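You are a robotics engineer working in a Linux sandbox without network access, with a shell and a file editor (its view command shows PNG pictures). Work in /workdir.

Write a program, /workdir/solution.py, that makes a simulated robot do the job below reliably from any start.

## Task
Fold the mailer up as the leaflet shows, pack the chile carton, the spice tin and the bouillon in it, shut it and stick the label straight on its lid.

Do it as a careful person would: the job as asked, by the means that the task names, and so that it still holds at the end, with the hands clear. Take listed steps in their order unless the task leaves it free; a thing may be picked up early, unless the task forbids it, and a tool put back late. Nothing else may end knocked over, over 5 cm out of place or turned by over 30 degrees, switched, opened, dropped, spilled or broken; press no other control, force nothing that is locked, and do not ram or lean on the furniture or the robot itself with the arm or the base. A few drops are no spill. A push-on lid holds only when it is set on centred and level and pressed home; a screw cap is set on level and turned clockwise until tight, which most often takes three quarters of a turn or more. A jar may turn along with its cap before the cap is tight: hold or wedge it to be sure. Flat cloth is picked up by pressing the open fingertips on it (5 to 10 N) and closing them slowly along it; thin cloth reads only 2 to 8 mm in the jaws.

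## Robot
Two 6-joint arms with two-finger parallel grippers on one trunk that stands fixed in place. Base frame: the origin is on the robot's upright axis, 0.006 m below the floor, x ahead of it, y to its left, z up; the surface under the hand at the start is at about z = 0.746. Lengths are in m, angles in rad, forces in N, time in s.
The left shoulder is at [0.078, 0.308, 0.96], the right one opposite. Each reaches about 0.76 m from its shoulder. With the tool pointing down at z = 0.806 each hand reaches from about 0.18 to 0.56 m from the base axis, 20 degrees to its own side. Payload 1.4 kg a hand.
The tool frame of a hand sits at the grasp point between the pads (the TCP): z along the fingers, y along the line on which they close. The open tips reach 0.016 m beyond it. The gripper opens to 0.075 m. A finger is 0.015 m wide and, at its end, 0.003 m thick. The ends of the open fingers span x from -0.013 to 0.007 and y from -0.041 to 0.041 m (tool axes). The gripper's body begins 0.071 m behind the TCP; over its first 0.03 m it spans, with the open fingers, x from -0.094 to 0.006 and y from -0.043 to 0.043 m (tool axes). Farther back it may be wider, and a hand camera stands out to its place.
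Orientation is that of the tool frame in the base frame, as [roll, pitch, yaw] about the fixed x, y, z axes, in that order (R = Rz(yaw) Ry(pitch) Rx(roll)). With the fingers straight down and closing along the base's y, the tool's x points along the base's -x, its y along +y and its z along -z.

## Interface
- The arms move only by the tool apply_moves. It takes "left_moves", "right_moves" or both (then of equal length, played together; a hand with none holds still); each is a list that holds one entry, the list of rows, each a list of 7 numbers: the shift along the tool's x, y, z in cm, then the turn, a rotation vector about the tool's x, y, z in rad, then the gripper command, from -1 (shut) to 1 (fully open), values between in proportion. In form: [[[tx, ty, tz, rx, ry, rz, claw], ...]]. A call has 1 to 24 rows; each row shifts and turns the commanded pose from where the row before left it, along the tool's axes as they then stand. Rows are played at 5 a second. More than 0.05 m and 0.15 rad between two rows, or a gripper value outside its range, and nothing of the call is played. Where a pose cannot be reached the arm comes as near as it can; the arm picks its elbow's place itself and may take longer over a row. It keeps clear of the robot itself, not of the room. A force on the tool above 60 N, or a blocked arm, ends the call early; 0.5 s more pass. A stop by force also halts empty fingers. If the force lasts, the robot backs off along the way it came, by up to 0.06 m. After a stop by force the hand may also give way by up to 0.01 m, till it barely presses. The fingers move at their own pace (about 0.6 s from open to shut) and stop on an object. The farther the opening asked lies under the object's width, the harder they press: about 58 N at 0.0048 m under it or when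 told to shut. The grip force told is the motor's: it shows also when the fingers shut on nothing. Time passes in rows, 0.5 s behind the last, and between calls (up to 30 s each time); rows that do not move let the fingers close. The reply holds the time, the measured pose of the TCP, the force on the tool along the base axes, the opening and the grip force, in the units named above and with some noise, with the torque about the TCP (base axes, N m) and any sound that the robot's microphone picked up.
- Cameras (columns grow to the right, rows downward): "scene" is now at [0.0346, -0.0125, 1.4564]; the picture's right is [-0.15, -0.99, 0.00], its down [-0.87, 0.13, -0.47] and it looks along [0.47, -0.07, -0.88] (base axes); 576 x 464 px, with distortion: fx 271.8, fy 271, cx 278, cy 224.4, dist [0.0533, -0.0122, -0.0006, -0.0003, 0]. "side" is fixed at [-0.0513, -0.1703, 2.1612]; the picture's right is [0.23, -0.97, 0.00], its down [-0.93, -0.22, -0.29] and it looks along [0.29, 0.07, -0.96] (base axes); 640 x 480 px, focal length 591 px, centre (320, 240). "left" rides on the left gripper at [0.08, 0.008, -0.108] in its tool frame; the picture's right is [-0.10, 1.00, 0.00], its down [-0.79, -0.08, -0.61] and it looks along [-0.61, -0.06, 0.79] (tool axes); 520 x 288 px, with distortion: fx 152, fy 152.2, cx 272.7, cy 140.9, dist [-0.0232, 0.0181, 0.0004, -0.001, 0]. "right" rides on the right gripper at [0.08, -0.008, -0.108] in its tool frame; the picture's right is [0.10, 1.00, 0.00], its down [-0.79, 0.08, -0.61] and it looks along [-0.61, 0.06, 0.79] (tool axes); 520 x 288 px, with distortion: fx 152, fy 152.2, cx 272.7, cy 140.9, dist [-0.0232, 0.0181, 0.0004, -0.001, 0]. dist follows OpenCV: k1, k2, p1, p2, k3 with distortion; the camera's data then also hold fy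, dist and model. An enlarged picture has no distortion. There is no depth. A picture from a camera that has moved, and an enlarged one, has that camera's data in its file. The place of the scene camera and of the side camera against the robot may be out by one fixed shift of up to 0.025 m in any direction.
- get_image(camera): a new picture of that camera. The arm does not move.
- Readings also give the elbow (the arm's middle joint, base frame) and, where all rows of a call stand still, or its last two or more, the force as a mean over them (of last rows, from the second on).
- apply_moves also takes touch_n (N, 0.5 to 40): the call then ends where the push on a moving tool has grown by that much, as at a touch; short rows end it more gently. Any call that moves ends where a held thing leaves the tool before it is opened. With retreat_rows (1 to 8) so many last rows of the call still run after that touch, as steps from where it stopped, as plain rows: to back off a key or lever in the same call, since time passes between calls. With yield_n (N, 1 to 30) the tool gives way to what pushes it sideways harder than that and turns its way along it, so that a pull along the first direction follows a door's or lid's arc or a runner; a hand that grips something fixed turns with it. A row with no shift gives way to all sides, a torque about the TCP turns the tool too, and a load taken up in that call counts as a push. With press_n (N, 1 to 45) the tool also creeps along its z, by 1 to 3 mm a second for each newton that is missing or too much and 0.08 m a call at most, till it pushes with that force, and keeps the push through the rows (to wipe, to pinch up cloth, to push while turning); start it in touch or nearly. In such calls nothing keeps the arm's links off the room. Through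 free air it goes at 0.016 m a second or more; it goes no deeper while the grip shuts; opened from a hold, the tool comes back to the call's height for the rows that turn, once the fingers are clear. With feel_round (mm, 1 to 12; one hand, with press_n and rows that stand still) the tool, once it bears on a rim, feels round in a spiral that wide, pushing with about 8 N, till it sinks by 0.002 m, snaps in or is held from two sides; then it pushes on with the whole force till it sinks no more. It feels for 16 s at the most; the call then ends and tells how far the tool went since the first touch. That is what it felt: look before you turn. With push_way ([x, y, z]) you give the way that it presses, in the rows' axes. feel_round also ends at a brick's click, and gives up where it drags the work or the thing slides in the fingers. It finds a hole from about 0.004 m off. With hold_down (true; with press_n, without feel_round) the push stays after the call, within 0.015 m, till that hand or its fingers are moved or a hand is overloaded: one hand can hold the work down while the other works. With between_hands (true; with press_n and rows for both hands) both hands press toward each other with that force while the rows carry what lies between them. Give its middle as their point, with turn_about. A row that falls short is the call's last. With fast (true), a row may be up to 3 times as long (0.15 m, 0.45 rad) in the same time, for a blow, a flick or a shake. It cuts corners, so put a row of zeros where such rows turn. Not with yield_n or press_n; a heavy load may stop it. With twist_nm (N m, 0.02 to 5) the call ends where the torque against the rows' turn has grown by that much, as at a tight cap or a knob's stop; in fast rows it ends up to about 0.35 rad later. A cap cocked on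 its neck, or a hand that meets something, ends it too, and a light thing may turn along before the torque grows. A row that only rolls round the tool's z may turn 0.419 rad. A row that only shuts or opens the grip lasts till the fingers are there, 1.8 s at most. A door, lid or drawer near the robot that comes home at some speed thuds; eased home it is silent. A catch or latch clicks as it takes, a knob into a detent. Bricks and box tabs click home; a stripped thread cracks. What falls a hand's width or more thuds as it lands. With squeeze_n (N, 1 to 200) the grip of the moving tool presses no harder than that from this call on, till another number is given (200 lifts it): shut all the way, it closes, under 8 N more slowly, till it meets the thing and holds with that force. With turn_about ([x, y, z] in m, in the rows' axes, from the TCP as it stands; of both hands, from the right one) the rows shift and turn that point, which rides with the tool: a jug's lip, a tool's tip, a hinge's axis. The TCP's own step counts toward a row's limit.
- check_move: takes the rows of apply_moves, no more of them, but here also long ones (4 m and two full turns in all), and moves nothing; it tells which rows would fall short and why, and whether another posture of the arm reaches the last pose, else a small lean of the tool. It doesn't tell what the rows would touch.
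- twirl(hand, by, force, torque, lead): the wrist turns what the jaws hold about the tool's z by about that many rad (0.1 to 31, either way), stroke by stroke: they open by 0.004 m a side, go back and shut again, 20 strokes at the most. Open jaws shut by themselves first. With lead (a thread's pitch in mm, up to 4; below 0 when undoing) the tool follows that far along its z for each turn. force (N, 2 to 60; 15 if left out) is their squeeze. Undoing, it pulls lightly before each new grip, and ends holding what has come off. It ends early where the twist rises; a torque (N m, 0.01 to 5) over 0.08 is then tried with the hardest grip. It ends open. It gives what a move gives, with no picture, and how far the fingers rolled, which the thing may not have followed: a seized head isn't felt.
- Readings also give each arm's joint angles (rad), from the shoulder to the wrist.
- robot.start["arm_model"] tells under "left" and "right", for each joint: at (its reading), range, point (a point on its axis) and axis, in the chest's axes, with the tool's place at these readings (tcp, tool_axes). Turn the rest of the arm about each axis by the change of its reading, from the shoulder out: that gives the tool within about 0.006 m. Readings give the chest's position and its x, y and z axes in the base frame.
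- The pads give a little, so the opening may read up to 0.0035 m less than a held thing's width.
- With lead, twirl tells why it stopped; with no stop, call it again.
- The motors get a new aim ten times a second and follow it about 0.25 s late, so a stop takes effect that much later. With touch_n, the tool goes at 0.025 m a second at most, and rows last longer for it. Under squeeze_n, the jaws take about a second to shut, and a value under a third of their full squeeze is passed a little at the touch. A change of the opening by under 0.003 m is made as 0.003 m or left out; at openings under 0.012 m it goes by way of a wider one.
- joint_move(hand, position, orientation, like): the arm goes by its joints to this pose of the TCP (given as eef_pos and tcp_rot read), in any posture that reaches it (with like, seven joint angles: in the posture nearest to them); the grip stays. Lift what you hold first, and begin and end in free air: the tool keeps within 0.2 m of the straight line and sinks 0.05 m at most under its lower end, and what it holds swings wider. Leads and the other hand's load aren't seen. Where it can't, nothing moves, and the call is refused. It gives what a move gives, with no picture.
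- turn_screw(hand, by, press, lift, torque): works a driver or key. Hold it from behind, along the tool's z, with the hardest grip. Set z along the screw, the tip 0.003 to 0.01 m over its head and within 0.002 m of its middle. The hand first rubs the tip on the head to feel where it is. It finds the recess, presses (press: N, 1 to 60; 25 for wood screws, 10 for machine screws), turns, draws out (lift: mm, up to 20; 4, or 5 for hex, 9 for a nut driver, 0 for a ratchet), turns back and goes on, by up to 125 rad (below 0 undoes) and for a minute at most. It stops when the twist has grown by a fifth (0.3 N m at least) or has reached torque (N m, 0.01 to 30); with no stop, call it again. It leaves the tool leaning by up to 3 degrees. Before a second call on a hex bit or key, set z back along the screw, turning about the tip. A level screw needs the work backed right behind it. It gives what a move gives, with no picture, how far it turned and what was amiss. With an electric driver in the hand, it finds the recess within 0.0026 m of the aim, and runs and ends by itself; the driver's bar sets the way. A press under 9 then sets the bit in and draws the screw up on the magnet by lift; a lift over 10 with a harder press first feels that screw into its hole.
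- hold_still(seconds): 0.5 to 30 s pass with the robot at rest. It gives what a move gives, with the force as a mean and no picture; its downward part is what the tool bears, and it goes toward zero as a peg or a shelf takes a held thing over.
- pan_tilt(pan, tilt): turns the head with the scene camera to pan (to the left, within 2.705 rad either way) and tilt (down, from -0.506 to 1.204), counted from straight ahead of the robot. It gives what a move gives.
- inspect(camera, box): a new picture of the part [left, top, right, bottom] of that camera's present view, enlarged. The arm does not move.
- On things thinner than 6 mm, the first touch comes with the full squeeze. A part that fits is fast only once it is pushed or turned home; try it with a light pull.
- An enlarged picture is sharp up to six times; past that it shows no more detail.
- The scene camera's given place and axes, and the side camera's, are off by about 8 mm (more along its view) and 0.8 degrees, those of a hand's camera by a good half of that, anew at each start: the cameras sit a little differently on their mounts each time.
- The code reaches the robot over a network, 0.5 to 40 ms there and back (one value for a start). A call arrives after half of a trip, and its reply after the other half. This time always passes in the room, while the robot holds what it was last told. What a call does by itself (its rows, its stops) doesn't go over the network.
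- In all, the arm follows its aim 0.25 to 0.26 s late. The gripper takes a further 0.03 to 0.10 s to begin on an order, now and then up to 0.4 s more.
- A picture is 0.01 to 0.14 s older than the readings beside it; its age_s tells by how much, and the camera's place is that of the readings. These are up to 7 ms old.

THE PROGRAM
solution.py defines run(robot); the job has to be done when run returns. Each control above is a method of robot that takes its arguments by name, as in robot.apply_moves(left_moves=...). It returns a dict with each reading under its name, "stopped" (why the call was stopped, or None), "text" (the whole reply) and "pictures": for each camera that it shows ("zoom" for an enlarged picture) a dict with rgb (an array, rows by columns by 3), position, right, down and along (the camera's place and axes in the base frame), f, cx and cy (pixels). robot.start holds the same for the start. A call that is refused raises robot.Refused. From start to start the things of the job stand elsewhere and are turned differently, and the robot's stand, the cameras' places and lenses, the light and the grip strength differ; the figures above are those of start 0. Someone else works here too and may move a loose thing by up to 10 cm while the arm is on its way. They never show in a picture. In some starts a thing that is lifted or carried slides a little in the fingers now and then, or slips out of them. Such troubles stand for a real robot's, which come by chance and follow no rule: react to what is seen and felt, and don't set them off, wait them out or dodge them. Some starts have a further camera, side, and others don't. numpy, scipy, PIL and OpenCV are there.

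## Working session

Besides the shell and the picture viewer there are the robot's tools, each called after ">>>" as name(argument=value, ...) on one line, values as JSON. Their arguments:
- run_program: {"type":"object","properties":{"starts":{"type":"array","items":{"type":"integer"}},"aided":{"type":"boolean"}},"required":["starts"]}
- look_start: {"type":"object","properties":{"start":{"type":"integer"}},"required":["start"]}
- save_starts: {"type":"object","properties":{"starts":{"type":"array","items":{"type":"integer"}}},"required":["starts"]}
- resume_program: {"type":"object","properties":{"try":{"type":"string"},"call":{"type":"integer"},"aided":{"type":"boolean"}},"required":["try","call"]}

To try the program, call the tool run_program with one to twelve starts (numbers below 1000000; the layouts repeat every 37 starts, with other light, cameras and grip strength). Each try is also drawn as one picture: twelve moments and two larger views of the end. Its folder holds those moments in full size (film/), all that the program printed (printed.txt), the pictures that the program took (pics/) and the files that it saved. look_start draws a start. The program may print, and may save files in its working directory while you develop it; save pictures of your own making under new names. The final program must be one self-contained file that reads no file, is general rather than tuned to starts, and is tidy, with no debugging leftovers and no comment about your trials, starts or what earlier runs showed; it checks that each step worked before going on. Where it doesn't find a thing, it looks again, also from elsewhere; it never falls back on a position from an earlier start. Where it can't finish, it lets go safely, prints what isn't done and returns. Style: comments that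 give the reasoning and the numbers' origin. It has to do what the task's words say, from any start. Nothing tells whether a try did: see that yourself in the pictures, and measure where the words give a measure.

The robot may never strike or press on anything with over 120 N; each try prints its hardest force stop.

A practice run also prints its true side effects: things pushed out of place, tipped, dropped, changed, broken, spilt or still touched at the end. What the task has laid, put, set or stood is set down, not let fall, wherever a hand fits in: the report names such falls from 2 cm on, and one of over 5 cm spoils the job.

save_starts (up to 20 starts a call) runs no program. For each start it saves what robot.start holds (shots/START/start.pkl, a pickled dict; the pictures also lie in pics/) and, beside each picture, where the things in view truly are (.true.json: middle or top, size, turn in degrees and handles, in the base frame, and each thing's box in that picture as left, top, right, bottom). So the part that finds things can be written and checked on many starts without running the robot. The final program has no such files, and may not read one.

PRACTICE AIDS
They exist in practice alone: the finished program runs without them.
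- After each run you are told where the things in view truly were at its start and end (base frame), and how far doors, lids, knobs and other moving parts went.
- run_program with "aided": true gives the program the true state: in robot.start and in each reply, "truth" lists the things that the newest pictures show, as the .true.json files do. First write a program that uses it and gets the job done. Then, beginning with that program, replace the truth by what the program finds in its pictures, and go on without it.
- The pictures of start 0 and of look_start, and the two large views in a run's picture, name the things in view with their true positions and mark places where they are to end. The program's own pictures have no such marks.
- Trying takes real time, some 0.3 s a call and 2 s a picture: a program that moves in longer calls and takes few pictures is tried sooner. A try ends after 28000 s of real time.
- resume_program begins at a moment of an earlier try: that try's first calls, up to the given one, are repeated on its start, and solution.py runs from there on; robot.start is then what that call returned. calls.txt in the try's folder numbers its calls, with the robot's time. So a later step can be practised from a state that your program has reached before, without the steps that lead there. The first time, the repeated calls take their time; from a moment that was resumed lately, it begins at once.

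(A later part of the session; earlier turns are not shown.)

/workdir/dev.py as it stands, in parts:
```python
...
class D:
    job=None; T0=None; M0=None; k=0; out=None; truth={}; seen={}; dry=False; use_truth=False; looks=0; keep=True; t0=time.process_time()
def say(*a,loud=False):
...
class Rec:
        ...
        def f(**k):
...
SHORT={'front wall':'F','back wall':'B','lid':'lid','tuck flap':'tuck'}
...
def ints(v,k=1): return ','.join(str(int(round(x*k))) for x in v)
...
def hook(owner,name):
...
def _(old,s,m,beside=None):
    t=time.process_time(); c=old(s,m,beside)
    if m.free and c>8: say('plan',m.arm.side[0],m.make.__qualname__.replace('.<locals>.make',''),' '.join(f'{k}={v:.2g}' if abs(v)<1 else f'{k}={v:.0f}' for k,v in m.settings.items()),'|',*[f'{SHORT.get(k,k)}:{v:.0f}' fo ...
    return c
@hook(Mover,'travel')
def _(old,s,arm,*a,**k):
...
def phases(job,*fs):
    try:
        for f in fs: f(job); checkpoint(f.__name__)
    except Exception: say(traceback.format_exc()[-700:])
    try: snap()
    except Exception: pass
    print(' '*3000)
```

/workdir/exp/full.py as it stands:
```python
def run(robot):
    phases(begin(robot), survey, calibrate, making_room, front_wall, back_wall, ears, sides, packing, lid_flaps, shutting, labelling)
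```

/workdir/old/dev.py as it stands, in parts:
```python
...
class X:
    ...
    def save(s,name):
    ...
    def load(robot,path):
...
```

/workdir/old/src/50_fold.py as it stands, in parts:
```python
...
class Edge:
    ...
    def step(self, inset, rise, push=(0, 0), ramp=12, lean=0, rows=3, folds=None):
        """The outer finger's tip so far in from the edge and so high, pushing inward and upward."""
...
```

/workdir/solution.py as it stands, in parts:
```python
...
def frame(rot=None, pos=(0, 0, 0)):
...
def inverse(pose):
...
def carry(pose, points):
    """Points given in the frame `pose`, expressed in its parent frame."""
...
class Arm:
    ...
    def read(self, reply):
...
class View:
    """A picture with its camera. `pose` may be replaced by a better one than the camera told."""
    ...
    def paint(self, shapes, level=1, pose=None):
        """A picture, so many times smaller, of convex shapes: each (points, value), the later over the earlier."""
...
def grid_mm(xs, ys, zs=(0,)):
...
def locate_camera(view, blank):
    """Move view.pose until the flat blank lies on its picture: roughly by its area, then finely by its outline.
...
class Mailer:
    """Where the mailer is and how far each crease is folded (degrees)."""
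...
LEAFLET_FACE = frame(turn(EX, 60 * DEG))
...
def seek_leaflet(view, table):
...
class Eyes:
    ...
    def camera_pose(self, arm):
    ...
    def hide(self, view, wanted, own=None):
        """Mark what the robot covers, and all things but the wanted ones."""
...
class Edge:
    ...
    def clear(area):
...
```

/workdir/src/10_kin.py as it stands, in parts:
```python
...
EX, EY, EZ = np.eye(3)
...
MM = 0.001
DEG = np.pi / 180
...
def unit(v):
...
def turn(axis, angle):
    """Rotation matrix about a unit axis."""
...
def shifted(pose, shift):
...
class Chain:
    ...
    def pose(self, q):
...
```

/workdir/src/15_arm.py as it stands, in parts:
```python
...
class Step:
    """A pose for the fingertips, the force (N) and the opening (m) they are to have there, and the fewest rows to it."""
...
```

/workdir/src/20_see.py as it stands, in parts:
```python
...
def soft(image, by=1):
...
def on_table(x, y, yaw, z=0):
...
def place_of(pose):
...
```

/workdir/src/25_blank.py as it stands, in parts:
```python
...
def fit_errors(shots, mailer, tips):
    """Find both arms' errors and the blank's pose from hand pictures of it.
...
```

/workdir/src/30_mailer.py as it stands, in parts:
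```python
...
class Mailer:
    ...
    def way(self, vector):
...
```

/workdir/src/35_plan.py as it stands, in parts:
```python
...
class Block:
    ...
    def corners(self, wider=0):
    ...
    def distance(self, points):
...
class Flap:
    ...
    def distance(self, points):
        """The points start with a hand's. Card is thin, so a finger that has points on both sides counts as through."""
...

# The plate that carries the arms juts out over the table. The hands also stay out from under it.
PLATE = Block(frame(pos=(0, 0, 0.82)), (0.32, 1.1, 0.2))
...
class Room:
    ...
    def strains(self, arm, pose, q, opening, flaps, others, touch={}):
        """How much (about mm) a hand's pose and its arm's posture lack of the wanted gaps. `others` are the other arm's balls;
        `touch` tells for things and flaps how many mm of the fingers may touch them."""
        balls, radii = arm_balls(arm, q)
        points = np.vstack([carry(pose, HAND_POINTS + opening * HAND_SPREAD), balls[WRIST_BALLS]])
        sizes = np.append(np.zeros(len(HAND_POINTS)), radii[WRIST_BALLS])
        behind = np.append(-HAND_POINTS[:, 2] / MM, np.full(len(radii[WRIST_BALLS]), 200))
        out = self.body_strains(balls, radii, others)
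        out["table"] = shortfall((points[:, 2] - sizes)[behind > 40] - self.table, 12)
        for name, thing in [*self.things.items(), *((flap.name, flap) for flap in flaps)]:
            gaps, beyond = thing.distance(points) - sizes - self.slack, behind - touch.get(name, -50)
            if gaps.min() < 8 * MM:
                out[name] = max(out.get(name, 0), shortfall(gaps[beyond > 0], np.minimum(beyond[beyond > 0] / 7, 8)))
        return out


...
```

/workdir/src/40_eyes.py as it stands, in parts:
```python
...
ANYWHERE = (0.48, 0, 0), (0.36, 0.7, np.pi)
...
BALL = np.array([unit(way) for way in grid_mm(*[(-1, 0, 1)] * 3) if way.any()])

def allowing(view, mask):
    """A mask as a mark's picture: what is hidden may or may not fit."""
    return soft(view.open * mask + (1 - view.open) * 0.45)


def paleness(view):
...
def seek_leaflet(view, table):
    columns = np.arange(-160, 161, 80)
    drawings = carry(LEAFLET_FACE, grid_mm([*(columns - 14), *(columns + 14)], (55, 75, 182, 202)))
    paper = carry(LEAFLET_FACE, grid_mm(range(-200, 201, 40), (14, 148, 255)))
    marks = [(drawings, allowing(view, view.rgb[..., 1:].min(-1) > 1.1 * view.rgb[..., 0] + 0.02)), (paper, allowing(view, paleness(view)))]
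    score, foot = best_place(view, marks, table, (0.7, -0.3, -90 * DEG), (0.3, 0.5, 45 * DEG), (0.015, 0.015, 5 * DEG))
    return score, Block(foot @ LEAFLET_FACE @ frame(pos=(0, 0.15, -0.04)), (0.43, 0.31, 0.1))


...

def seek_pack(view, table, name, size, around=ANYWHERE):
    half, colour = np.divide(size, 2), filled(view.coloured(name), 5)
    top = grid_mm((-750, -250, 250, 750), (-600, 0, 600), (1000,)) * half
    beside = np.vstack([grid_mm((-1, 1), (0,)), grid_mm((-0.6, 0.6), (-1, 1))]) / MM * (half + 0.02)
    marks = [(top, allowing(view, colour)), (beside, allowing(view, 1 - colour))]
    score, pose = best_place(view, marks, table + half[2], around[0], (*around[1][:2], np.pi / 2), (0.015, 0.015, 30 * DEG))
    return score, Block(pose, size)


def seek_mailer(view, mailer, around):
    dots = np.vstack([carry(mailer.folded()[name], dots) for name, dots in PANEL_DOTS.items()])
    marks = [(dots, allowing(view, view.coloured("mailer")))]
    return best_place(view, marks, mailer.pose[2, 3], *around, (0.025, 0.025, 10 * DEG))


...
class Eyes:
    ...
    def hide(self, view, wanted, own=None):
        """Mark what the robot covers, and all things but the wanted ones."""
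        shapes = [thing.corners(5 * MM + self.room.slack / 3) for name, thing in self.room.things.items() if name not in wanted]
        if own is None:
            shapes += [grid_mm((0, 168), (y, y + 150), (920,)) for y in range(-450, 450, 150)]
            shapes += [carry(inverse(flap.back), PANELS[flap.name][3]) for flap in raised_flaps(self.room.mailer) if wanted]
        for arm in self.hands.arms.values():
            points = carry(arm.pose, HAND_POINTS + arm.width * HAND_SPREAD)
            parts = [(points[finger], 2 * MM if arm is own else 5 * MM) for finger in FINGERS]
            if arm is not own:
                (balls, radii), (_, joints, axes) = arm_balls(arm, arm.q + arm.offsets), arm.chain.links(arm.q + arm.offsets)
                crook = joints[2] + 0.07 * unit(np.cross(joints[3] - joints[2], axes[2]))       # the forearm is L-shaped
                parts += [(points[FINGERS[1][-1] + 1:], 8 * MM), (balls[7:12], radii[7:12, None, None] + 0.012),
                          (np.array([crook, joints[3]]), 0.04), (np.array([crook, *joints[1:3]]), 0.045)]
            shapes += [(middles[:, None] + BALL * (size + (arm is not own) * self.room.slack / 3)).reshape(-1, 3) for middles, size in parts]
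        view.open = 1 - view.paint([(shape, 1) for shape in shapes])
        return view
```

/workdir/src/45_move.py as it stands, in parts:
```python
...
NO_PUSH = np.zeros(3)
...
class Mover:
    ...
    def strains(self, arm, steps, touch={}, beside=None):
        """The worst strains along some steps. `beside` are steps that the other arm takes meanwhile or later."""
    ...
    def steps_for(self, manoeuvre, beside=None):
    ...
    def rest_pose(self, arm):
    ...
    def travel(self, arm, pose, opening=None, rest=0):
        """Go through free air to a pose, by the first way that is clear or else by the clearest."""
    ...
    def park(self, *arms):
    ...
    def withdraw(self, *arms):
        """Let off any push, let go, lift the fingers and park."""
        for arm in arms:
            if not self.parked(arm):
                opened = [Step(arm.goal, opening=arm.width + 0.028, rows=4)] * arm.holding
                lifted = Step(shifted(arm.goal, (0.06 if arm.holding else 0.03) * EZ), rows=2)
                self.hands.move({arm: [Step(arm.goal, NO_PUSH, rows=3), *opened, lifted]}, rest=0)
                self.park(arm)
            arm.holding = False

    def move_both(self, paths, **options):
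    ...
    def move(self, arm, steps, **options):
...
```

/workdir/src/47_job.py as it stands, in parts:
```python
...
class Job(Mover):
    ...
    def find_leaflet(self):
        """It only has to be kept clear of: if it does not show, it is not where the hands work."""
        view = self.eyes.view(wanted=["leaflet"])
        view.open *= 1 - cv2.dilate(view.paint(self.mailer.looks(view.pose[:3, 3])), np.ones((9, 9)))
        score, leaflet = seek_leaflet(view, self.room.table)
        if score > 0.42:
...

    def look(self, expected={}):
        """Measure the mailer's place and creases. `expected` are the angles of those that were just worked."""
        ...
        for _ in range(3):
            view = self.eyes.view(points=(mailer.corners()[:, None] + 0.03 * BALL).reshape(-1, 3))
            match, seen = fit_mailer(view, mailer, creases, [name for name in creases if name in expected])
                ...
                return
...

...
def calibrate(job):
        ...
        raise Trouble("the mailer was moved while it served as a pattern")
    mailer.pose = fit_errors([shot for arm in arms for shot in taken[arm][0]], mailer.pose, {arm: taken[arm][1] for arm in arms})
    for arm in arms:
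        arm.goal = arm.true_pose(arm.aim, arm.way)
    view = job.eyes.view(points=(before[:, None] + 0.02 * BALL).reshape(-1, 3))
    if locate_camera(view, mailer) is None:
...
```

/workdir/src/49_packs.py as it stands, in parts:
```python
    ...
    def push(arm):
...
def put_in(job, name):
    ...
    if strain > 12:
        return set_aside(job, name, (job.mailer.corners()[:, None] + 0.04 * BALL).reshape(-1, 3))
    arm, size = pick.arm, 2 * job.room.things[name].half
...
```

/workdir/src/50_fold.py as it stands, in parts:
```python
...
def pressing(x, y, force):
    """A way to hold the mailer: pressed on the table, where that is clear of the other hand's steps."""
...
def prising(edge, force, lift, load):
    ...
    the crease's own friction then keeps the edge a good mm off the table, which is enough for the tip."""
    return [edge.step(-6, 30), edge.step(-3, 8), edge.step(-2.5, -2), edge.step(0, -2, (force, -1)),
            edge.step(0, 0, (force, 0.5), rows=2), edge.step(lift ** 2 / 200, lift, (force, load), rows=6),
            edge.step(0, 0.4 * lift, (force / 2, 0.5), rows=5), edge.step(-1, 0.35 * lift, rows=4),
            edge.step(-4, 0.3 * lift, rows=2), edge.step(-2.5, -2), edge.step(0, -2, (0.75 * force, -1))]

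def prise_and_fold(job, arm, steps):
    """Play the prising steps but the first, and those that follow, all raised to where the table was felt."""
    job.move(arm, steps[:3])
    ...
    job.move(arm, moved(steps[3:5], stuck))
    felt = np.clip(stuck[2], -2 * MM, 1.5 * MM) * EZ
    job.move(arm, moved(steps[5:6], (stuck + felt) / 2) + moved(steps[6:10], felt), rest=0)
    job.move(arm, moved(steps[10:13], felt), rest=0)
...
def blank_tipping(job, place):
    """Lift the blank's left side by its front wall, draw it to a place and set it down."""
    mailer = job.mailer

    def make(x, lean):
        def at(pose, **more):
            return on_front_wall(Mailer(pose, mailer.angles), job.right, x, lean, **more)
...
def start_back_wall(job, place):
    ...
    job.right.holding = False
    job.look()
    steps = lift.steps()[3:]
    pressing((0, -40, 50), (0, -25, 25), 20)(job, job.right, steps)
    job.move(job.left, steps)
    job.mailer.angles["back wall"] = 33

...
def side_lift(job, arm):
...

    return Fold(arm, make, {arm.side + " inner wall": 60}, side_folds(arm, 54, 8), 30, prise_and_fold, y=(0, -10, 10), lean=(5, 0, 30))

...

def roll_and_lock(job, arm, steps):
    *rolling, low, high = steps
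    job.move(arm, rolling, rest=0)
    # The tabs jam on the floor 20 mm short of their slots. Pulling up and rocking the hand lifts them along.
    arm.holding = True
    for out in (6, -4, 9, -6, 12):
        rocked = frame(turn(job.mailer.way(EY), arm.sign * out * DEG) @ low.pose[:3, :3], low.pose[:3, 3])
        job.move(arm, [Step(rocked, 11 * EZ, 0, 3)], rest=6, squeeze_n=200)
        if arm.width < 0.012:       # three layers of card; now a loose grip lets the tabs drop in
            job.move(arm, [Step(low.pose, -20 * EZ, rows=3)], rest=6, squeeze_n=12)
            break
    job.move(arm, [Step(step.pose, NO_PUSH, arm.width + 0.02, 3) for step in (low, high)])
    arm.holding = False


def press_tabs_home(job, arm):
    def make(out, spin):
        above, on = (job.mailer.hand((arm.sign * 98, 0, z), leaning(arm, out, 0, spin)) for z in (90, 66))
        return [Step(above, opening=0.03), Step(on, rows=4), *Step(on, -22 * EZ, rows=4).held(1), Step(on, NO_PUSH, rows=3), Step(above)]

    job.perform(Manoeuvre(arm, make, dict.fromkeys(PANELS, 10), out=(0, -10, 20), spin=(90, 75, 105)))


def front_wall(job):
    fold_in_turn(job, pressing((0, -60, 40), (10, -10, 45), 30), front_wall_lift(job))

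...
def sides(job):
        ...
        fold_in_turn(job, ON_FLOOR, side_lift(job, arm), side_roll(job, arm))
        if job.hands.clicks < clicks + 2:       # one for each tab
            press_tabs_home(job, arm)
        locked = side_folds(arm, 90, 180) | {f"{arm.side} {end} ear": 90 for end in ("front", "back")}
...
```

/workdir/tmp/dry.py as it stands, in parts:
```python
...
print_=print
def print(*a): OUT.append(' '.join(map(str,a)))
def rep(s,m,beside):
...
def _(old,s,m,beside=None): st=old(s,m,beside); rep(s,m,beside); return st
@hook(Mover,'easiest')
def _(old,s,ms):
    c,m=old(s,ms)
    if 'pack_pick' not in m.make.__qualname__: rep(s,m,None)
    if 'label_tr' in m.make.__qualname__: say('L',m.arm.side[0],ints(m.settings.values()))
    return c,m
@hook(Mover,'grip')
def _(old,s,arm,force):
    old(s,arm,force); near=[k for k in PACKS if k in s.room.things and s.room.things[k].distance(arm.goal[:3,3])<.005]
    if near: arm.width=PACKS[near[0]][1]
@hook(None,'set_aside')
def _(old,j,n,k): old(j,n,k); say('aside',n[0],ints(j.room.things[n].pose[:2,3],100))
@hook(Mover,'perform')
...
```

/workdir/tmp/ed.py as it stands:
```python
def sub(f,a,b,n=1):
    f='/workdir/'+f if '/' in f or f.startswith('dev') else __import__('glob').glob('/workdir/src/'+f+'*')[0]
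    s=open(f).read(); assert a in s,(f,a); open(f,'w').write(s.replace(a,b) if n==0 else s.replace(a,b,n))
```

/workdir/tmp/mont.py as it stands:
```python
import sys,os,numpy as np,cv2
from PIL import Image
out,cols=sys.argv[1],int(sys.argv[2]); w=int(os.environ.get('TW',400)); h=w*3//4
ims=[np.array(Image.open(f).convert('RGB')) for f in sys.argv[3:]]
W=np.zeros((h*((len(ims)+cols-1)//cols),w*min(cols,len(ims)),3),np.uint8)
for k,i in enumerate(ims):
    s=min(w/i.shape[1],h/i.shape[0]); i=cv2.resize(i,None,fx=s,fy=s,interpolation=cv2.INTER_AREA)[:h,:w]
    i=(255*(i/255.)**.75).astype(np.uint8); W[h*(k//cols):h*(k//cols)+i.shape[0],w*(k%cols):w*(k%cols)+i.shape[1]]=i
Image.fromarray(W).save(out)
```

```bash
cd /workdir && ls runs/054_start31/pics/*scene.png runs/054_start3/pics/*scene.png | tr '\n' ' '; python3 tmp/mont.py tmp/a.png 3 runs/054_start3/pics/106_zoom.png $(ls runs/054_start31/pics/*scene.png | sed -n 3p) $(ls runs/054_start0/pics/*scene.png | sed -n 3p)
```

```text
runs/054_start3/pics/000_scene.png runs/054_start3/pics/004_scene.png runs/054_start3/pics/005_scene.png runs/054_start3/pics/006_scene.png runs/054_start31/pics/000_scene.png runs/054_start31/pics/005_scene.png runs/054_start31/pics/006_scene.png runs/054_start31/pics/007_scene.png runs/054_start31/pics/109_scene.png runs/054_start31/pics/110_scene.png runs/054_start31/pics/112_scene.png runs/054_start31/pics/114_scene.png runs/054_start31/pics/116_scene.png runs/054_start31/pics/393_scene.png runs/054_start31/pics/395_scene.png runs/054_start31/pics/397_scene.png 
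```

View /workdir/tmp/a.png

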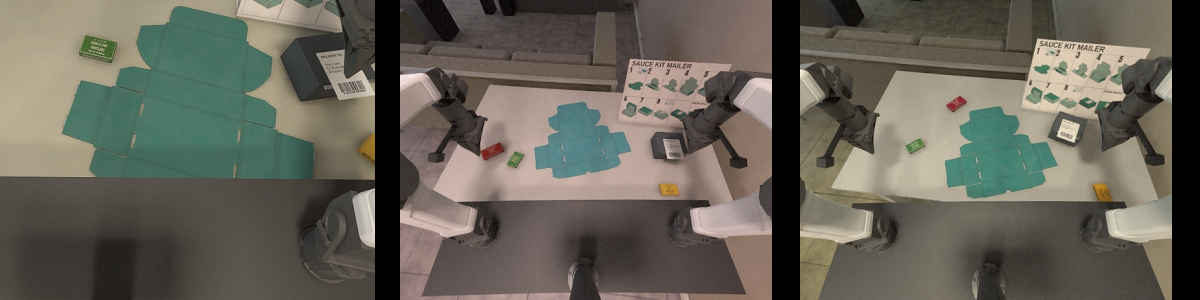

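```bash
cd /workdir && cat > tmp/off.py <<'E'
import glob,os,json
os.chdir('/workdir'); os.environ['OMP_NUM_THREADS']=os.environ['OPENBLAS_NUM_THREADS']='1'
exec(compile(''.join(open(f).read() for f in sorted(glob.glob('src/[0-9]*.py'))+['dev.py']),'solution.py','exec'))
D.dry=True; D.keep=False
def ck(path):
    u=pickle.Unpickler(open('runs/'+path+'.pkl','rb')); u.persistent_load=lambda k:type('R',(),{'n':0})() if k=='robot' else globals()[k]
    D.job,n,D.M0,D.T0,D.truth=u.load(); return D.job
def pic(f):
    d=json.load(open(f[:-4]+'.json')); d['rgb']=np.array(Image.open(f).convert('RGB')); return d
def lookf(f):
    d,m,creases,unsure,true=pickle.load(open(f,'rb')); v=View.__new__(View); v.__dict__=d
    v.rgb=(cv2.imdecode(d['rgb'],1)/(v.white+1)).astype(np.float32); v.open=cv2.imdecode(d['open'],0)/np.float32(255)
    return v,Mailer(**m),creases,unsure,true and Mailer(**true)
def over(v,*masks):
    im=np.uint8(np.clip(v.rgb*210*(0.6+0.4*v.open[...,None]),0,255)).copy()
    for m,c in zip(masks,((255,0,0),(255,255,0),(0,0,255))): cv2.drawContours(im,cv2.findContours(np.uint8(m>.5),cv2.RETR_LIST,cv2.CHAIN_APPROX_NONE)[0],-1,c,1)
    return im
E
cat > tmp/q.py <<'E'
exec(open('/workdir/tmp/off.py').read())
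LF=pickle.load(open('tmp/leaflets.pkl','rb')); ims=[]
for s in (31,0,3):
    j=ck(f'054_start{s}/'+('survey' if s==3 else 'calibrate')); f=sorted(glob.glob(f'runs/054_start{s}/pics/*scene.png'))[2 if s==3 else 4]
    v=View(pic(f)); v.pose=j.eyes.camera_pose(None); j.room.things.clear(); j.eyes.hide(v,['leaflet'])
    sc,b=seek_leaflet(v,j.room.table); T=LF[s][0] if isinstance(LF[s],tuple) else LF[s]; print(ints((T@LEAFLET_FACE@frame(pos=(0,.15,-.04)))[:3,3],1000))
    ims.append(over(v,v.rgb[...,1:].min(-1)>1.1*v.rgb[...,0]+.02,v.paint([(carry(b.pose,grid_mm((-210,210),(-150,147),(40,))),1)]))[40:280,300:])
Image.fromarray(np.hstack(ims)).resize((1242,360)).save('tmp/a.png')
v,m,*_=lookf('runs/054_start3/look087.pkl'); P=v.pose; r=locate_camera(v,m); print(r is not None, ints((inverse(P)@v.pose)[:3,3],1000))
E
python3 tmp/q.py
```

```text
leaflet 0.52 485,-26,852
671,-414,848
leaflet 0.46 733,-424,859
737,-437,858
leaflet 0.35 490,-317,852
636,-550,853
True 8,-8,30
```

View /workdir/tmp/a.png

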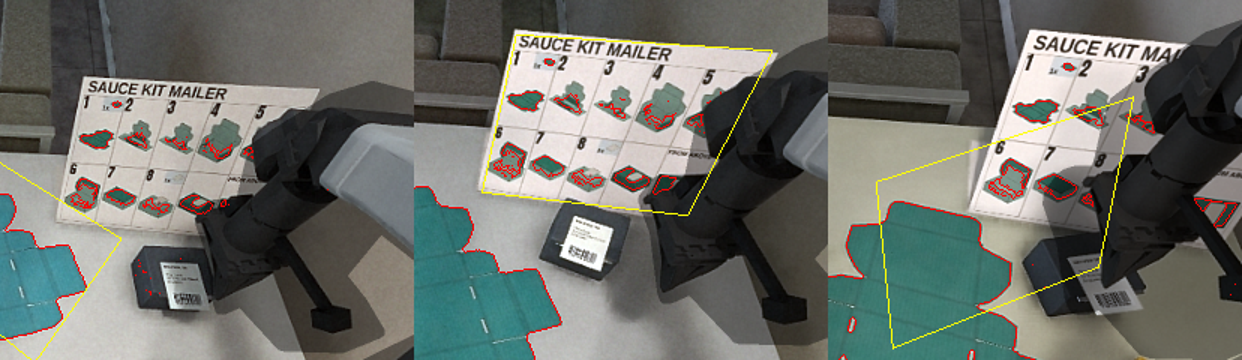

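```bash
cd /workdir && python3 - <<'E'
exec(open('tmp/ed.py').read())
sub('40',"""    marks = [(drawings, allowing(view, view.rgb[..., 1:].min(-1) > 1.1 * view.rgb[..., 0] + 0.02)), (paper, allowing(view, paleness(view)))]
""","""    red, green, _ = cv2.split(soft(view.rgb))
    greener = cv2.morphologyEx((green - red) / (green + red + 0.1), cv2.MORPH_TOPHAT, np.ones((31, 31)))
    marks = [(drawings, allowing(view, greener > 0.04)), (paper, allowing(view, paleness(view) * (greener < 0.04)))]
""")
sub('47',"""        view = self.eyes.view(wanted=["leaflet"])
""","""        self.travel(self.right, shifted(self.rest_pose(self.right), (-0.02, 0.26, 0)))
        view = self.eyes.view(wanted=["leaflet"])
""")
sub('47',"""    mailer.pose = fit_errors([shot for arm in arms for shot in taken[arm][0]], mailer.pose, {arm: taken[arm][1] for arm in arms})
""","""    measured = fit_errors([shot for arm in arms for shot in taken[arm][0]], mailer.pose, {arm: taken[arm][1] for arm in arms})
    mailer.pose, job.eyes.fix = measured, measured @ inverse(mailer.pose) @ job.eyes.fix
""")
sub('47',"view = job.eyes.view(points=(before[:, None] + 0.02 * BALL).reshape(-1, 3))","view = job.eyes.view(points=around(mailer.corners(), 0.02))")
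sub('47',"points=(mailer.corners()[:, None] + 0.03 * BALL).reshape(-1, 3)","points=around(mailer.corners(), 0.03)")
sub('src/49_packs.py',"(job.mailer.corners()[:, None] + 0.04 * BALL).reshape(-1, 3)","around(job.mailer.corners(), 0.04)")
sub('40',"[(middles[:, None] + BALL * (size + (arm is not own) * self.room.slack / 3)).reshape(-1, 3) for","[around(middles, size + (arm is not own) * self.room.slack / 3) for")
sub('40',"""def allowing(""","""def around(points, radius):
    return (points[:, None] + radius * BALL).reshape(-1, 3)


def allowing(""")
sub('40',"name, size, around=ANYWHERE):","name, size):")
sub('40',"around[0], (*around[1][:2], np.pi / 2)","ANYWHERE[0], (*ANYWHERE[1][:2], np.pi / 2)")
sub('40',"def seek_mailer(view, mailer, around)","def seek_mailer(view, mailer, region)")
sub('40',"*around, (0.025","*region, (0.025")
# lid parts are less well known
sub('35',"""            gaps, beyond = thing.distance(points) - sizes - self.slack, behind - touch.get(name, -50)
""","""            slack = self.slack + (name in LID_PARTS and LID_PARTS.isdisjoint(touch)) * 0.014
            gaps, beyond = thing.distance(points) - sizes - slack, behind - touch.get(name, -50)
""")
sub('35',"""# The plate that carries""","""# Seen face on and far from the floor, the open lid's parts are known only to about 14 mm.
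LID_PARTS = {"lid", "tuck flap", "left lid wing", "right lid wing"}

# The plate that carries""")
sub('50',"y=(0, -10, 10), lean=(5, 0, 30))","y=(-3, -10, 10), lean=(18, 0, 35))")
# ratchet
sub('50',"""    return [edge.step(-6, 30), edge.step(-3, 8), edge.step(-2.5, -2), edge.step(0, -2, (force, -1)),""","""    return [edge.step(-6, 30), edge.step(-4, 8), edge.step(-3, -2, (0, -2)), edge.step(0, -2, (force, -1)),""")
sub('50',"edge.step(-4, 0.3 * lift, rows=2), edge.step(-2.5, -2), edge","edge.step(-5, 0.3 * lift, rows=2), edge.step(-3, -2, (0, -2)), edge")
sub('50',"""    felt = np.clip(stuck[2], -2 * MM, 1.5 * MM) * EZ
""","""    inward = unit(steps[2].push * (1, 1, 0))
    felt = np.clip(stuck[2], -2 * MM, 1.5 * MM) * EZ + np.clip(stuck @ inward - 2 * MM, -4 * MM, 0) * inward
""")
sub('50',"all raised to where the table was felt","all shifted to where the table and the edge were felt")
# back wall
sub('50',"""    job.look()
    steps = lift.steps()[3:]
    pressing((0, -40, 50), (0, -25, 25), 20)(job, job.right, steps)
    job.move(job.left, steps)
""","""    pressing((0, -40, 50), (0, -25, 25), 20)(job, job.right, steps[3:])
    job.look()
    job.move(job.left, job.steps_for(lift)[3:])
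""")
sub('50',"""    mailer = job.mailer

    def make(x, lean):
        def at(pose, **more):""","""    mailer, place = job.mailer, place @ on_table(0, 0, 4 * DEG)       # it slews back that far as it lands on the left fingers

    def make(x, lean):
        def at(pose, **more):""")
# locking
s=open('src/50_fold.py').read(); a=s.index('def roll_and_lock'); b=s.index('def press_tabs_home')
s=s[:a]+'''def roll_and_lock(job, arm, steps):
    def squeeze(step, force):
        # The robot may take the layers' snapping together for a loss, and then both hands let off.
        if job.hands.move({arm: step}, rest=5, squeeze_n=force):
            job.move_both({arm: [step], other: [hold]}, rest=5)

    *rolling, low, high = steps
    other, clicks = job.other(arm), job.hands.clicks
    hold = Step(other.goal, other.push)
    job.move(arm, rolling, rest=0)
    # The tabs jam on the floor 20 mm short of their slots. Pulling up and rocking the hand lifts them along.
    arm.holding = True
    for out in (6, -4, 9, -6, 12, -6, 12):
        squeeze(Step(frame(turn(job.mailer.way(EY), arm.sign * out * DEG) @ low.pose[:3, :3], low.pose[:3, 3]), 11 * EZ, 0, 3), 200)
        if arm.width < 0.0112:      # three layers of card
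            # The inner wall gets the most of a downward push just as the loosening grip begins to slip.
            for force in (200, 30, 22, 16, 12):
                if job.hands.clicks < clicks + 2:       # one for each tab
                    squeeze(Step(low.pose, -24 * EZ, rows=3), force)
            break
    job.move(arm, [Step(step.pose, NO_PUSH, arm.width + 0.02, 3) for step in (low, high)])
    arm.holding = False


'''+s[b:]
open('src/50_fold.py','w').write(s)
sub('50',"clicks + 2:       # one for each tab\n            press_tabs","clicks + 2:\n            press_tabs")
sub('45','''        """Let off any push, let go, lift the fingers and park."""
        for arm in arms:''','''        """Let off any push, let go, lift the fingers and park; a hand that holds the mailer down goes last."""
        for arm in sorted(arms, key=lambda arm: arm.push[2] < -12 and not arm.holding):''')
E
python3 tmp/q.py
```

```text
leaflet 0.64 698,-399,852
671,-414,848
leaflet 0.72 733,-418,859
737,-437,858
leaflet 0.39 720,-522,852
636,-550,853
True 8,-8,30
```

```bash
cd /workdir && python3 - <<'E'
exec(open('tmp/ed.py').read())
sub('dev.py',"if m.free and c>8:","if m.free and c>8 and (D.dry or not D.quiet):")
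sub('dev.py',"looks=0;","quiet=False;")
sub('dev.py',"""@hook(Mover,'travel')""","""@hook(Mover,'easiest')
def _(old,s,ms):
    D.quiet=True; c,m=old(s,ms); D.quiet=False
    if not D.dry and c>5: say('easiest',m.arm.side[0],m.make.__qualname__.split('.')[0],ints(m.settings.values()),*[f'{SHORT.get(k,k)}:{v:.0f}' for k,v in s.strains(m.arm,m.steps(),m.touch).items() if v>1])
    return c,m
@hook(None,'choose_work_place')
def _(old,j): T=old(j); say('place',ints(place_of(T)*(100,100,1/DEG))); return T
_print=print
def print(*a):
    if not D.dry and str(a[0]).strip() and sys._getframe(1).f_code.co_name!='say': say('>>',*a)
    _print(*a)
@hook(Mover,'travel')""")
sub('dev.py',"say(traceback.format_exc()[-700:])","say('FAIL',repr(sys.exc_info()[1]),*[f'{f.name}:{f.lineno}' for f in traceback.extract_tb(sys.exc_info()[2]) if f.name[0] not in '_<'][-5:])")
sub('dev.py',"def print(*a):","def print(*a,**k):"); sub('dev.py',"    _print(*a)","    _print(*a,**k)")
E
cat > sm <<'E'
#!/bin/bash
# ./sm [run]: one summary paragraph for each start of the newest run
r=${1:-$(ls -d runs/* | tail -1 | sed 's/runs.//;s/_.*//')}
for d in runs/${r}_*; do echo "## $d: $(grep "^==\|^>>\|^FAIL\|^place\|^easiest\|strain\|^!!" $d/log.txt | sed 's/^== \([a-z_]*\) call \([0-9]*\).*/[\1 \2]/;s/While trying to //;s/the commanded pose is now the measured one//;s/travel strain/T/' | cut -c1-${W:-130} | uniq | tr '\n' ';' | cut -c1-${N:-1500})"; done
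E
chmod +x sm; ./mk exp/full.py
```

```text
(no output)
```

>>> run_program(starts=[0,3,27,31], aided=true)

```text
start 0: the program ran to its end; ended at 1051 s after 459 calls; force stops 0; side effects: none; picture: runs/055_start0/film.png
truly, at the start (base frame, m): mailer middle [0.345, -0.064, 0.748], turned -79.0 degrees; chile carton middle [0.682, 0.144, 0.755], turned -46.0 degrees; mailer inside top [0.349, -0.063, 0.749], turned -79.0 degrees; spice tin middle [0.432, 0.316, 0.755], turned 124.0 degrees; bouillon middle [0.214, -0.443, 0.754], turned -178.0 degrees; label middle [0.462, -0.351, 0.821], turned -117.0 degrees; mailer right outer wall middle [0.371, -0.197, 0.748], turned to 0.0 degrees (shut 90.0, open 0.0); mailer right wall top middle [0.378, -0.231, 0.748], turned to 0.0 degrees (shut 90.0, open 0.0); mailer right front ear middle [0.275, -0.21, 0.748], turned to -0.0 degrees (shut 90.0, open 0.0); mailer right inner wall middle [0.385, -0.265, 0.748], turned to 0.0 degrees (shut 90.0, open 0.0); mailer right back ear middle [0.465, -0.173, 0.748], turned to 0.0 degrees (shut 90.0, open 0.0); mailer front wall middle [0.249, -0.083, 0.748], turned to 0.0 degrees (shut 90.0, open 0.0); label feeder middle [0.491, -0.367, 0.784], turned -117.0 degrees; mailer back wall middle [0.441, -0.045, 0.748], turned to -0.0 degrees (shut 90.0, open 0.0); mailer right lid wing middle [0.56, -0.14, 0.748], turned to 0.0 degrees (shut 90.0, open 0.0); mailer lid middle [0.536, -0.027, 0.748], turned to -0.0 degrees (shut 90.0, open 0.0)
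truly, at the end (base frame, m): mailer middle [0.41, -0.021, 0.748], turned -81.0 degrees; chile carton middle [0.607, 0.393, 0.755], turned 9.0 degrees; mailer inside top [0.414, -0.021, 0.749], turned -81.0 degrees; spice tin middle [0.432, 0.316, 0.755], turned 124.0 degrees; bouillon middle [0.214, -0.443, 0.754], turned -178.0 degrees; label middle [0.406, -0.281, 0.821], turned -167.0 degrees; label feeder middle [0.413, -0.313, 0.784], turned -168.0 degrees; mailer left inner wall middle [0.384, 0.146, 0.824], turned to 1.3 degrees (shut 90.0, open 0.0); mailer right inner wall middle [0.441, -0.223, 0.748], turned to -0.0 degrees (shut 90.0, open 0.0); mailer left wall top middle [0.387, 0.125, 0.797], turned to 3.5 degrees (shut 90.0, open 0.0); mailer right wall top middle [0.436, -0.189, 0.748], turned to 0.2 degrees (shut 90.0, open 0.0); mailer right front ear middle [0.387, -0.124, 0.78], turned to 93.5 degrees (shut 90.0, open 0.0); mailer left lid wing middle [0.459, 0.103, 0.877], turned to 9.6 degrees (shut 90.0, open 0.0); mailer right lid wing middle [0.499, -0.124, 0.877], turned to -2.5 degrees (shut 90.0, open 0.0); mailer right outer wall middle [0.43, -0.155, 0.748], turned to -0.0 degrees (shut 90.0, open 0.0); mailer left outer wall middle [0.391, 0.102, 0.771], turned to 47.6 degrees (shut 90.0, open 0.0)
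truly, parts that move: mailer right outer wall turns from 90 (shut) to 0 (open) degrees: 0 at the start, 0 to 3.5 on the way, -0 at the end; mailer right wall top turns from 90 (shut) to 0 (open) degrees: 0 at the start, 0 to 1.5 on the way, 0.2 at the end; mailer right front ear turns from 90 (shut) to 0 (open) degrees: -0 at the start, -22.1 to 163.4 on the way, 93.5 at the end; mailer right inner wall turns from 90 (shut) to 0 (open) degrees: 0 at the start, 0 to 1.2 on the way, -0 at the end; mailer right back ear turns from 90 (shut) to 0 (open) degrees: 0 at the start, -24.1 to 141.1 on the way, 88.8 at the end; mailer front wall turns from 90 (shut) to 0 (open) degrees: 0 at the start, 0 to 144.3 on the way, 86.6 at the end; mailer back wall turns from 90 (shut) to 0 (open) degrees: -0 at the start, -0 to 146.2 on the way, 86.9 at the end; mailer right lid wing turns from 90 (shut) to 0 (open) degrees: 0 at the start, -3.4 to 5.2 on the way, -2.5 at the end

start 3: the program ran to its end; ended at 462 s after 264 calls; force stops 0; side effects: none; picture: runs/055_start3/film.png
truly, at the start (base frame, m): mailer middle [0.264, -0.157, 0.743], turned -106.0 degrees; chile carton middle [0.394, 0.353, 0.751], turned 133.0 degrees; mailer inside top [0.268, -0.158, 0.745], turned -106.0 degrees; spice tin middle [0.463, 0.015, 0.75], turned 75.0 degrees; bouillon middle [0.232, -0.517, 0.75], turned -138.0 degrees; label middle [0.369, -0.452, 0.817], turned -81.0 degrees; mailer right outer wall middle [0.226, -0.286, 0.743], turned to 0.0 degrees (shut 90.0, open 0.0); mailer right back ear middle [0.321, -0.308, 0.743], turned to 0.0 degrees (shut 90.0, open 0.0); mailer right wall top middle [0.217, -0.32, 0.743], turned to 0.0 degrees (shut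 90.0, open 0.0); mailer right inner wall middle [0.207, -0.352, 0.743], turned to 0.0 degrees (shut 90.0, open 0.0); mailer right front ear middle [0.135, -0.254, 0.743], turned to -0.0 degrees (shut 90.0, open 0.0); mailer back wall middle [0.359, -0.184, 0.743], turned to -0.0 degrees (shut 90.0, open 0.0); label feeder middle [0.402, -0.447, 0.779], turned -81.0 degrees; mailer right lid wing middle [0.42, -0.323, 0.743], turned to 0.0 degrees (shut 90.0, open 0.0); mailer front wall middle [0.171, -0.129, 0.743], turned to 0.0 degrees (shut 90.0, open 0.0); mailer lid middle [0.451, -0.212, 0.743], turned to -0.0 degrees (shut 90.0, open 0.0)
truly, at the end (base frame, m): mailer middle [0.444, 0.014, 0.743], turned -73.0 degrees; chile carton middle [0.394, 0.353, 0.751], turned 133.0 degrees; mailer inside top [0.447, 0.015, 0.745], turned -73.0 degrees; spice tin middle [0.54, 0.346, 0.75], turned -175.0 degrees; bouillon middle [0.232, -0.517, 0.75], turned -138.0 degrees; label middle [0.369, -0.452, 0.817], turned -81.0 degrees; label feeder middle [0.402, -0.447, 0.779], turned -81.0 degrees; mailer left inner wall middle [0.383, 0.209, 0.744], turned to 0.8 degrees (shut 90.0, open 0.0); mailer left wall top middle [0.393, 0.176, 0.743], turned to 0.7 degrees (shut 90.0, open 0.0); mailer right front ear middle [0.39, -0.139, 0.743], turned to 0.0 degrees (shut 90.0, open 0.0); mailer left outer wall middle [0.404, 0.143, 0.743], turned to 0.1 degrees (shut 90.0, open 0.0); mailer left front ear middle [0.313, 0.109, 0.743], turned to 0.0 degrees (shut 90.0, open 0.0); mailer right inner wall middle [0.504, -0.181, 0.743], turned to -0.0 degrees (shut 90.0, open 0.0); mailer left back ear middle [0.497, 0.167, 0.743], turned to 0.1 degrees (shut 90.0, open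 0.0); mailer right wall top middle [0.494, -0.148, 0.743], turned to -0.0 degrees (shut 90.0, open 0.0); instruction leaflet middle [0.609, -0.528, 0.874], turned -102.0 degrees
truly, parts that move: mailer right outer wall turns from 90 (shut) to 0 (open) degrees: 0 at the start, 0 to 0.1 on the way, 0.1 at the end; mailer right back ear turns from 90 (shut) to 0 (open) degrees: 0 at the start, 0 to 10 on the way, 0.7 at the end; mailer right wall top turns from 90 (shut) to 0 (open) degrees: 0 at the start, 0 to 0 on the way, -0 at the end; mailer right inner wall turns from 90 (shut) to 0 (open) degrees: 0 at the start, 0 to 0 on the way, -0 at the end; mailer right front ear turns from 90 (shut) to 0 (open) degrees: -0 at the start, -0 to -0 on the way, 0 at the end; mailer back wall turns from 90 (shut) to 0 (open) degrees: -0 at the start, -0 to -0 on the way, 0 at the end; mailer right lid wing turns from 90 (shut) to 0 (open) degrees: 0 at the start, 0 to 0 on the way, 0 at the end; mailer front wall turns from 90 (shut) to 0 (open) degrees: 0 at the start, 0 to 10.2 on the way, 0 at the end

start 27: the program ran to its end; ended at 353 s after 196 calls; force stops 1, the hardest at 76 N; side effects: none; picture: runs/055_start27/film.png
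truly, at the start (base frame, m): mailer middle [0.272, 0.034, 0.74], turned -79.0 degrees; chile carton middle [0.382, 0.287, 0.747], turned -136.0 degrees; mailer inside top [0.276, 0.035, 0.741], turned -79.0 degrees; spice tin middle [0.254, 0.35, 0.747], turned -120.0 degrees; bouillon middle [0.306, -0.375, 0.746], turned 141.0 degrees; label middle [0.497, -0.35, 0.813], turned -113.0 degrees; mailer left back ear middle [0.343, 0.18, 0.74], turned to 0.0 degrees (shut 90.0, open 0.0); mailer back wall middle [0.369, 0.053, 0.74], turned to -0.0 degrees (shut 90.0, open 0.0); mailer left outer wall middle [0.247, 0.167, 0.74], turned to 0.0 degrees (shut 90.0, open 0.0); mailer right wall top middle [0.304, -0.133, 0.74], turned to 0.0 degrees (shut 90.0, open 0.0); mailer right inner wall middle [0.31, -0.166, 0.74], turned to 0.0 degrees (shut 90.0, open 0.0); mailer right outer wall middle [0.297, -0.098, 0.74], turned to 0.0 degrees (shut 90.0, open 0.0); mailer left wall top middle [0.241, 0.201, 0.74], turned to 0.0 degrees (shut 90.0, open 0.0); mailer right front ear middle [0.201, -0.111, 0.74], turned to -0.0 degrees (shut 90.0, open 0.0); mailer left lid wing middle [0.443, 0.184, 0.74], turned to 0.0 degrees (shut 90.0, open 0.0); mailer left inner wall middle [0.234, 0.235, 0.74], turned to 0.0 degrees (shut 90.0, open 0.0)
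truly, at the end (base frame, m): mailer middle [0.314, -0.125, 0.74], turned -63.0 degrees; chile carton middle [0.496, 0.323, 0.747], turned -11.0 degrees; mailer inside top [0.318, -0.123, 0.741], turned -63.0 degrees; spice tin middle [0.254, 0.35, 0.747], turned -120.0 degrees; bouillon middle [0.306, -0.375, 0.746], turned 141.0 degrees; label middle [0.499, -0.35, 0.813], turned -114.0 degrees; mailer right front ear middle [0.309, -0.274, 0.769], turned to -6.8 degrees (shut 90.0, open 0.0); mailer right inner wall middle [0.408, -0.306, 0.742], turned to 1.2 degrees (shut 90.0, open 0.0); mailer right wall top middle [0.393, -0.276, 0.74], turned to 1.2 degrees (shut 90.0, open 0.0); mailer right outer wall middle [0.377, -0.245, 0.74], turned to 0.3 degrees (shut 90.0, open 0.0); mailer front wall middle [0.253, -0.157, 0.771], turned to 84.3 degrees (shut 90.0, open 0.0); label feeder middle [0.529, -0.363, 0.776], turned -114.0 degrees; mailer right back ear middle [0.457, -0.197, 0.754], turned to 0.0 degrees (shut 90.0, open 0.0); mailer left lid wing middle [0.421, 0.06, 0.803], turned to 9.2 degrees (shut 90.0, open 0.0); mailer right lid wing middle [0.528, -0.144, 0.8], turned to 1.2 degrees (shut 90.0, open 0.0); mailer back wall middle [0.398, -0.081, 0.754], turned to 27.3 degrees (shut 90.0, open 0.0)
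truly, parts that move: mailer left back ear turns from 90 (shut) to 0 (open) degrees: 0 at the start, 0 to 8.2 on the way, 0 at the end; mailer back wall turns from 90 (shut) to 0 (open) degrees: -0 at the start, -0 to 69.5 on the way, 27.3 at the end; mailer left outer wall turns from 90 (shut) to 0 (open) degrees: 0 at the start, 0 to 0.4 on the way, 0.2 at the end; mailer right wall top turns from 90 (shut) to 0 (open) degrees: 0 at the start, 0 to 1.3 on the way, 1.2 at the end; mailer right inner wall turns from 90 (shut) to 0 (open) degrees: 0 at the start, 0 to 1.2 on the way, 1.2 at the end; mailer right outer wall turns from 90 (shut) to 0 (open) degrees: 0 at the start, 0 to 3.8 on the way, 0.3 at the end; mailer left wall top turns from 90 (shut) to 0 (open) degrees: 0 at the start, 0 to 0 on the way, -0 at the end; mailer right front ear turns from 90 (shut) to 0 (open) degrees: -0 at the start, -18.2 to -0 on the way, -6.8 at the end

start 31: the program ran to its end; ended at 963 s after 405 calls; force stops 3, the hardest at 60 N; side effects: kit box front is still touched; kit box right side is still touched; kit box right inner is still touched; picture: runs/055_start31/film.png
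truly, at the start (base frame, m): mailer middle [0.431, -0.006, 0.738], turned -78.0 degrees; chile carton middle [0.421, 0.431, 0.745], turned -58.0 degrees; mailer inside top [0.435, -0.005, 0.739], turned -78.0 degrees; spice tin middle [0.374, 0.313, 0.745], turned -20.0 degrees; bouillon middle [0.228, -0.37, 0.744], turned -90.0 degrees; label middle [0.389, -0.405, 0.811], turned -94.0 degrees; mailer right front ear middle [0.362, -0.152, 0.738], turned to -0.0 degrees (shut 90.0, open 0.0); mailer right outer wall middle [0.458, -0.138, 0.738], turned to 0.0 degrees (shut 90.0, open 0.0); mailer right wall top middle [0.465, -0.172, 0.738], turned to 0.0 degrees (shut 90.0, open 0.0); mailer right inner wall middle [0.472, -0.206, 0.738], turned to 0.0 degrees (shut 90.0, open 0.0); mailer front wall middle [0.335, -0.025, 0.738], turned to 0.0 degrees (shut 90.0, open 0.0); mailer left front ear middle [0.31, 0.102, 0.738], turned to -0.0 degrees (shut 90.0, open 0.0); mailer left wall top middle [0.397, 0.161, 0.738], turned to 0.0 degrees (shut 90.0, open 0.0); mailer left inner wall middle [0.39, 0.194, 0.738], turned to 0.0 degrees (shut 90.0, open 0.0); mailer left outer wall middle [0.404, 0.126, 0.738], turned to 0.0 degrees (shut 90.0, open 0.0); mailer right back ear middle [0.552, -0.114, 0.738], turned to 0.0 degrees (shut 90.0, open 0.0)
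truly, at the end (base frame, m): mailer middle [0.251, -0.299, 0.883], turned -69.0 degrees; chile carton middle [0.421, 0.431, 0.745], turned -58.0 degrees; mailer inside top [0.254, -0.299, 0.88], turned -69.0 degrees; spice tin middle [0.374, 0.313, 0.745], turned -20.0 degrees; bouillon middle [0.228, -0.37, 0.744], turned -90.0 degrees; label middle [0.389, -0.405, 0.811], turned -94.0 degrees; mailer right front ear middle [0.283, -0.37, 0.964], turned to 89.5 degrees (shut 90.0, open 0.0); mailer right outer wall middle [0.308, -0.376, 0.933], turned to 89.2 degrees (shut 90.0, open 0.0); mailer right inner wall middle [0.31, -0.355, 0.933], turned to 129.2 degrees (shut 90.0, open 0.0); mailer right wall top middle [0.332, -0.359, 0.951], turned to 20.4 degrees (shut 90.0, open 0.0); mailer right back ear middle [0.332, -0.375, 0.902], turned to 89.5 degrees (shut 90.0, open 0.0); mailer front wall middle [0.23, -0.281, 0.953], turned to 85.0 degrees (shut 90.0, open 0.0); mailer back wall middle [0.316, -0.289, 0.845], turned to 85.0 degrees (shut 90.0, open 0.0); mailer right lid wing middle [0.429, -0.346, 0.927], turned to 0.9 degrees (shut 90.0, open 0.0); mailer lid middle [0.39, -0.245, 0.888], turned to -0.5 degrees (shut 90.0, open 0.0); mailer left front ear middle [0.217, -0.194, 0.898], turned to 92.0 degrees (shut 90.0, open 0.0)
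truly, parts that move: mailer right front ear turns from 90 (shut) to 0 (open) degrees: -0 at the start, -24.8 to 167.7 on the way, 89.5 at the end; mailer right outer wall turns from 90 (shut) to 0 (open) degrees: 0 at the start, -0.1 to 90.9 on the way, 89.2 at the end; mailer right wall top turns from 90 (shut) to 0 (open) degrees: 0 at the start, 0 to 30.2 on the way, 20.4 at the end; mailer right inner wall turns from 90 (shut) to 0 (open) degrees: 0 at the start, 0 to 153.1 on the way, 129.2 at the end; mailer front wall turns from 90 (shut) to 0 (open) degrees: 0 at the start, 0 to 145.3 on the way, 85 at the end; mailer left front ear turns from 90 (shut) to 0 (open) degrees: -0 at the start, -24.8 to 161 on the way, 92 at the end; mailer left wall top turns from 90 (shut) to 0 (open) degrees: 0 at the start, 0 to 15.2 on the way, 3.5 at the end; mailer left inner wall turns from 90 (shut) to 0 (open) degrees: 0 at the start, 0 to 12.8 on the way, 1.2 at the end
```

```bash
cd /workdir; ./sm
```

```text
## runs/055_start0: [survey 9];[calibrate 101];place 41,-2,-88;[making_room 204];[front_wall 223];[back_wall 257];[ears 363];FAIL Trouble('could not fold the right outer wall and the right inner wall') phases:2425 sides:2042 fold_in_turn:1742 insist:1292;
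## runs/055_start27: [survey 9];[calibrate 101];place 41,-3,-88;[making_room 133];[front_wall 152];!! 175 hold stopped in row 6 (right hand): the force on the tool passed its limit at 76 N (the readings are from after the stop); ;FAIL Trouble('the mailer does not look as it should') phases:2425 back_wall:2025 fold_in_turn:1742 insist:1290 look:1270;
## runs/055_start3: [survey 9];[calibrate 123];place 41,0,-88;[making_room 187];FAIL Trouble('could not fold the front wall') phases:2425 front_wall:2019 fold_in_turn:1742 insist:1292;
## runs/055_start31: [survey 9];[calibrate 102];place 41,0,-88;[making_room 118];[front_wall 138];[back_wall 172];!! 183 attempt the right forearm leant on something, up to 19 N stopped in row 5 (right hand): the arm was blocked; ;>> fold the right front ear and the right back ear: stopped in row 5 (right hand): the arm was blocked; .;[ears 291];!! 329 squeeze stopped in row 8 (right hand): the force on the tool passed its limit at 60 N (the readings are from after the stop;!! 332 squeeze stopped in row 9 (right hand): the force on the tool passed its limit at 60 N (the readings are from after the stop;>> fold the right outer wall and the right inner wall: stopped in row 9 (right hand): the force on the tool passed its limit at 60;!! 378 roll_and_lock stopped in row 2 (right hand): the force on the tool passed its limit at 60 N (the readings are from after th;>> fold the right outer wall and the right inner wall: stopped in row 2 (right hand): the force on the tool passed its limit at 60;T attempt r 16;!! 392 roll_and_lock stopped in row 1 (right hand): the held thing left the tool; ;>> fold the right outer wall and the right inner wall: stopped in row 1 (right hand): the held thing left the tool; .;FAIL Trouble('the mailer does not look as it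 should') phases:2425 sides:2042 fold_in_turn:1742 insist:1290 look:1270;
```

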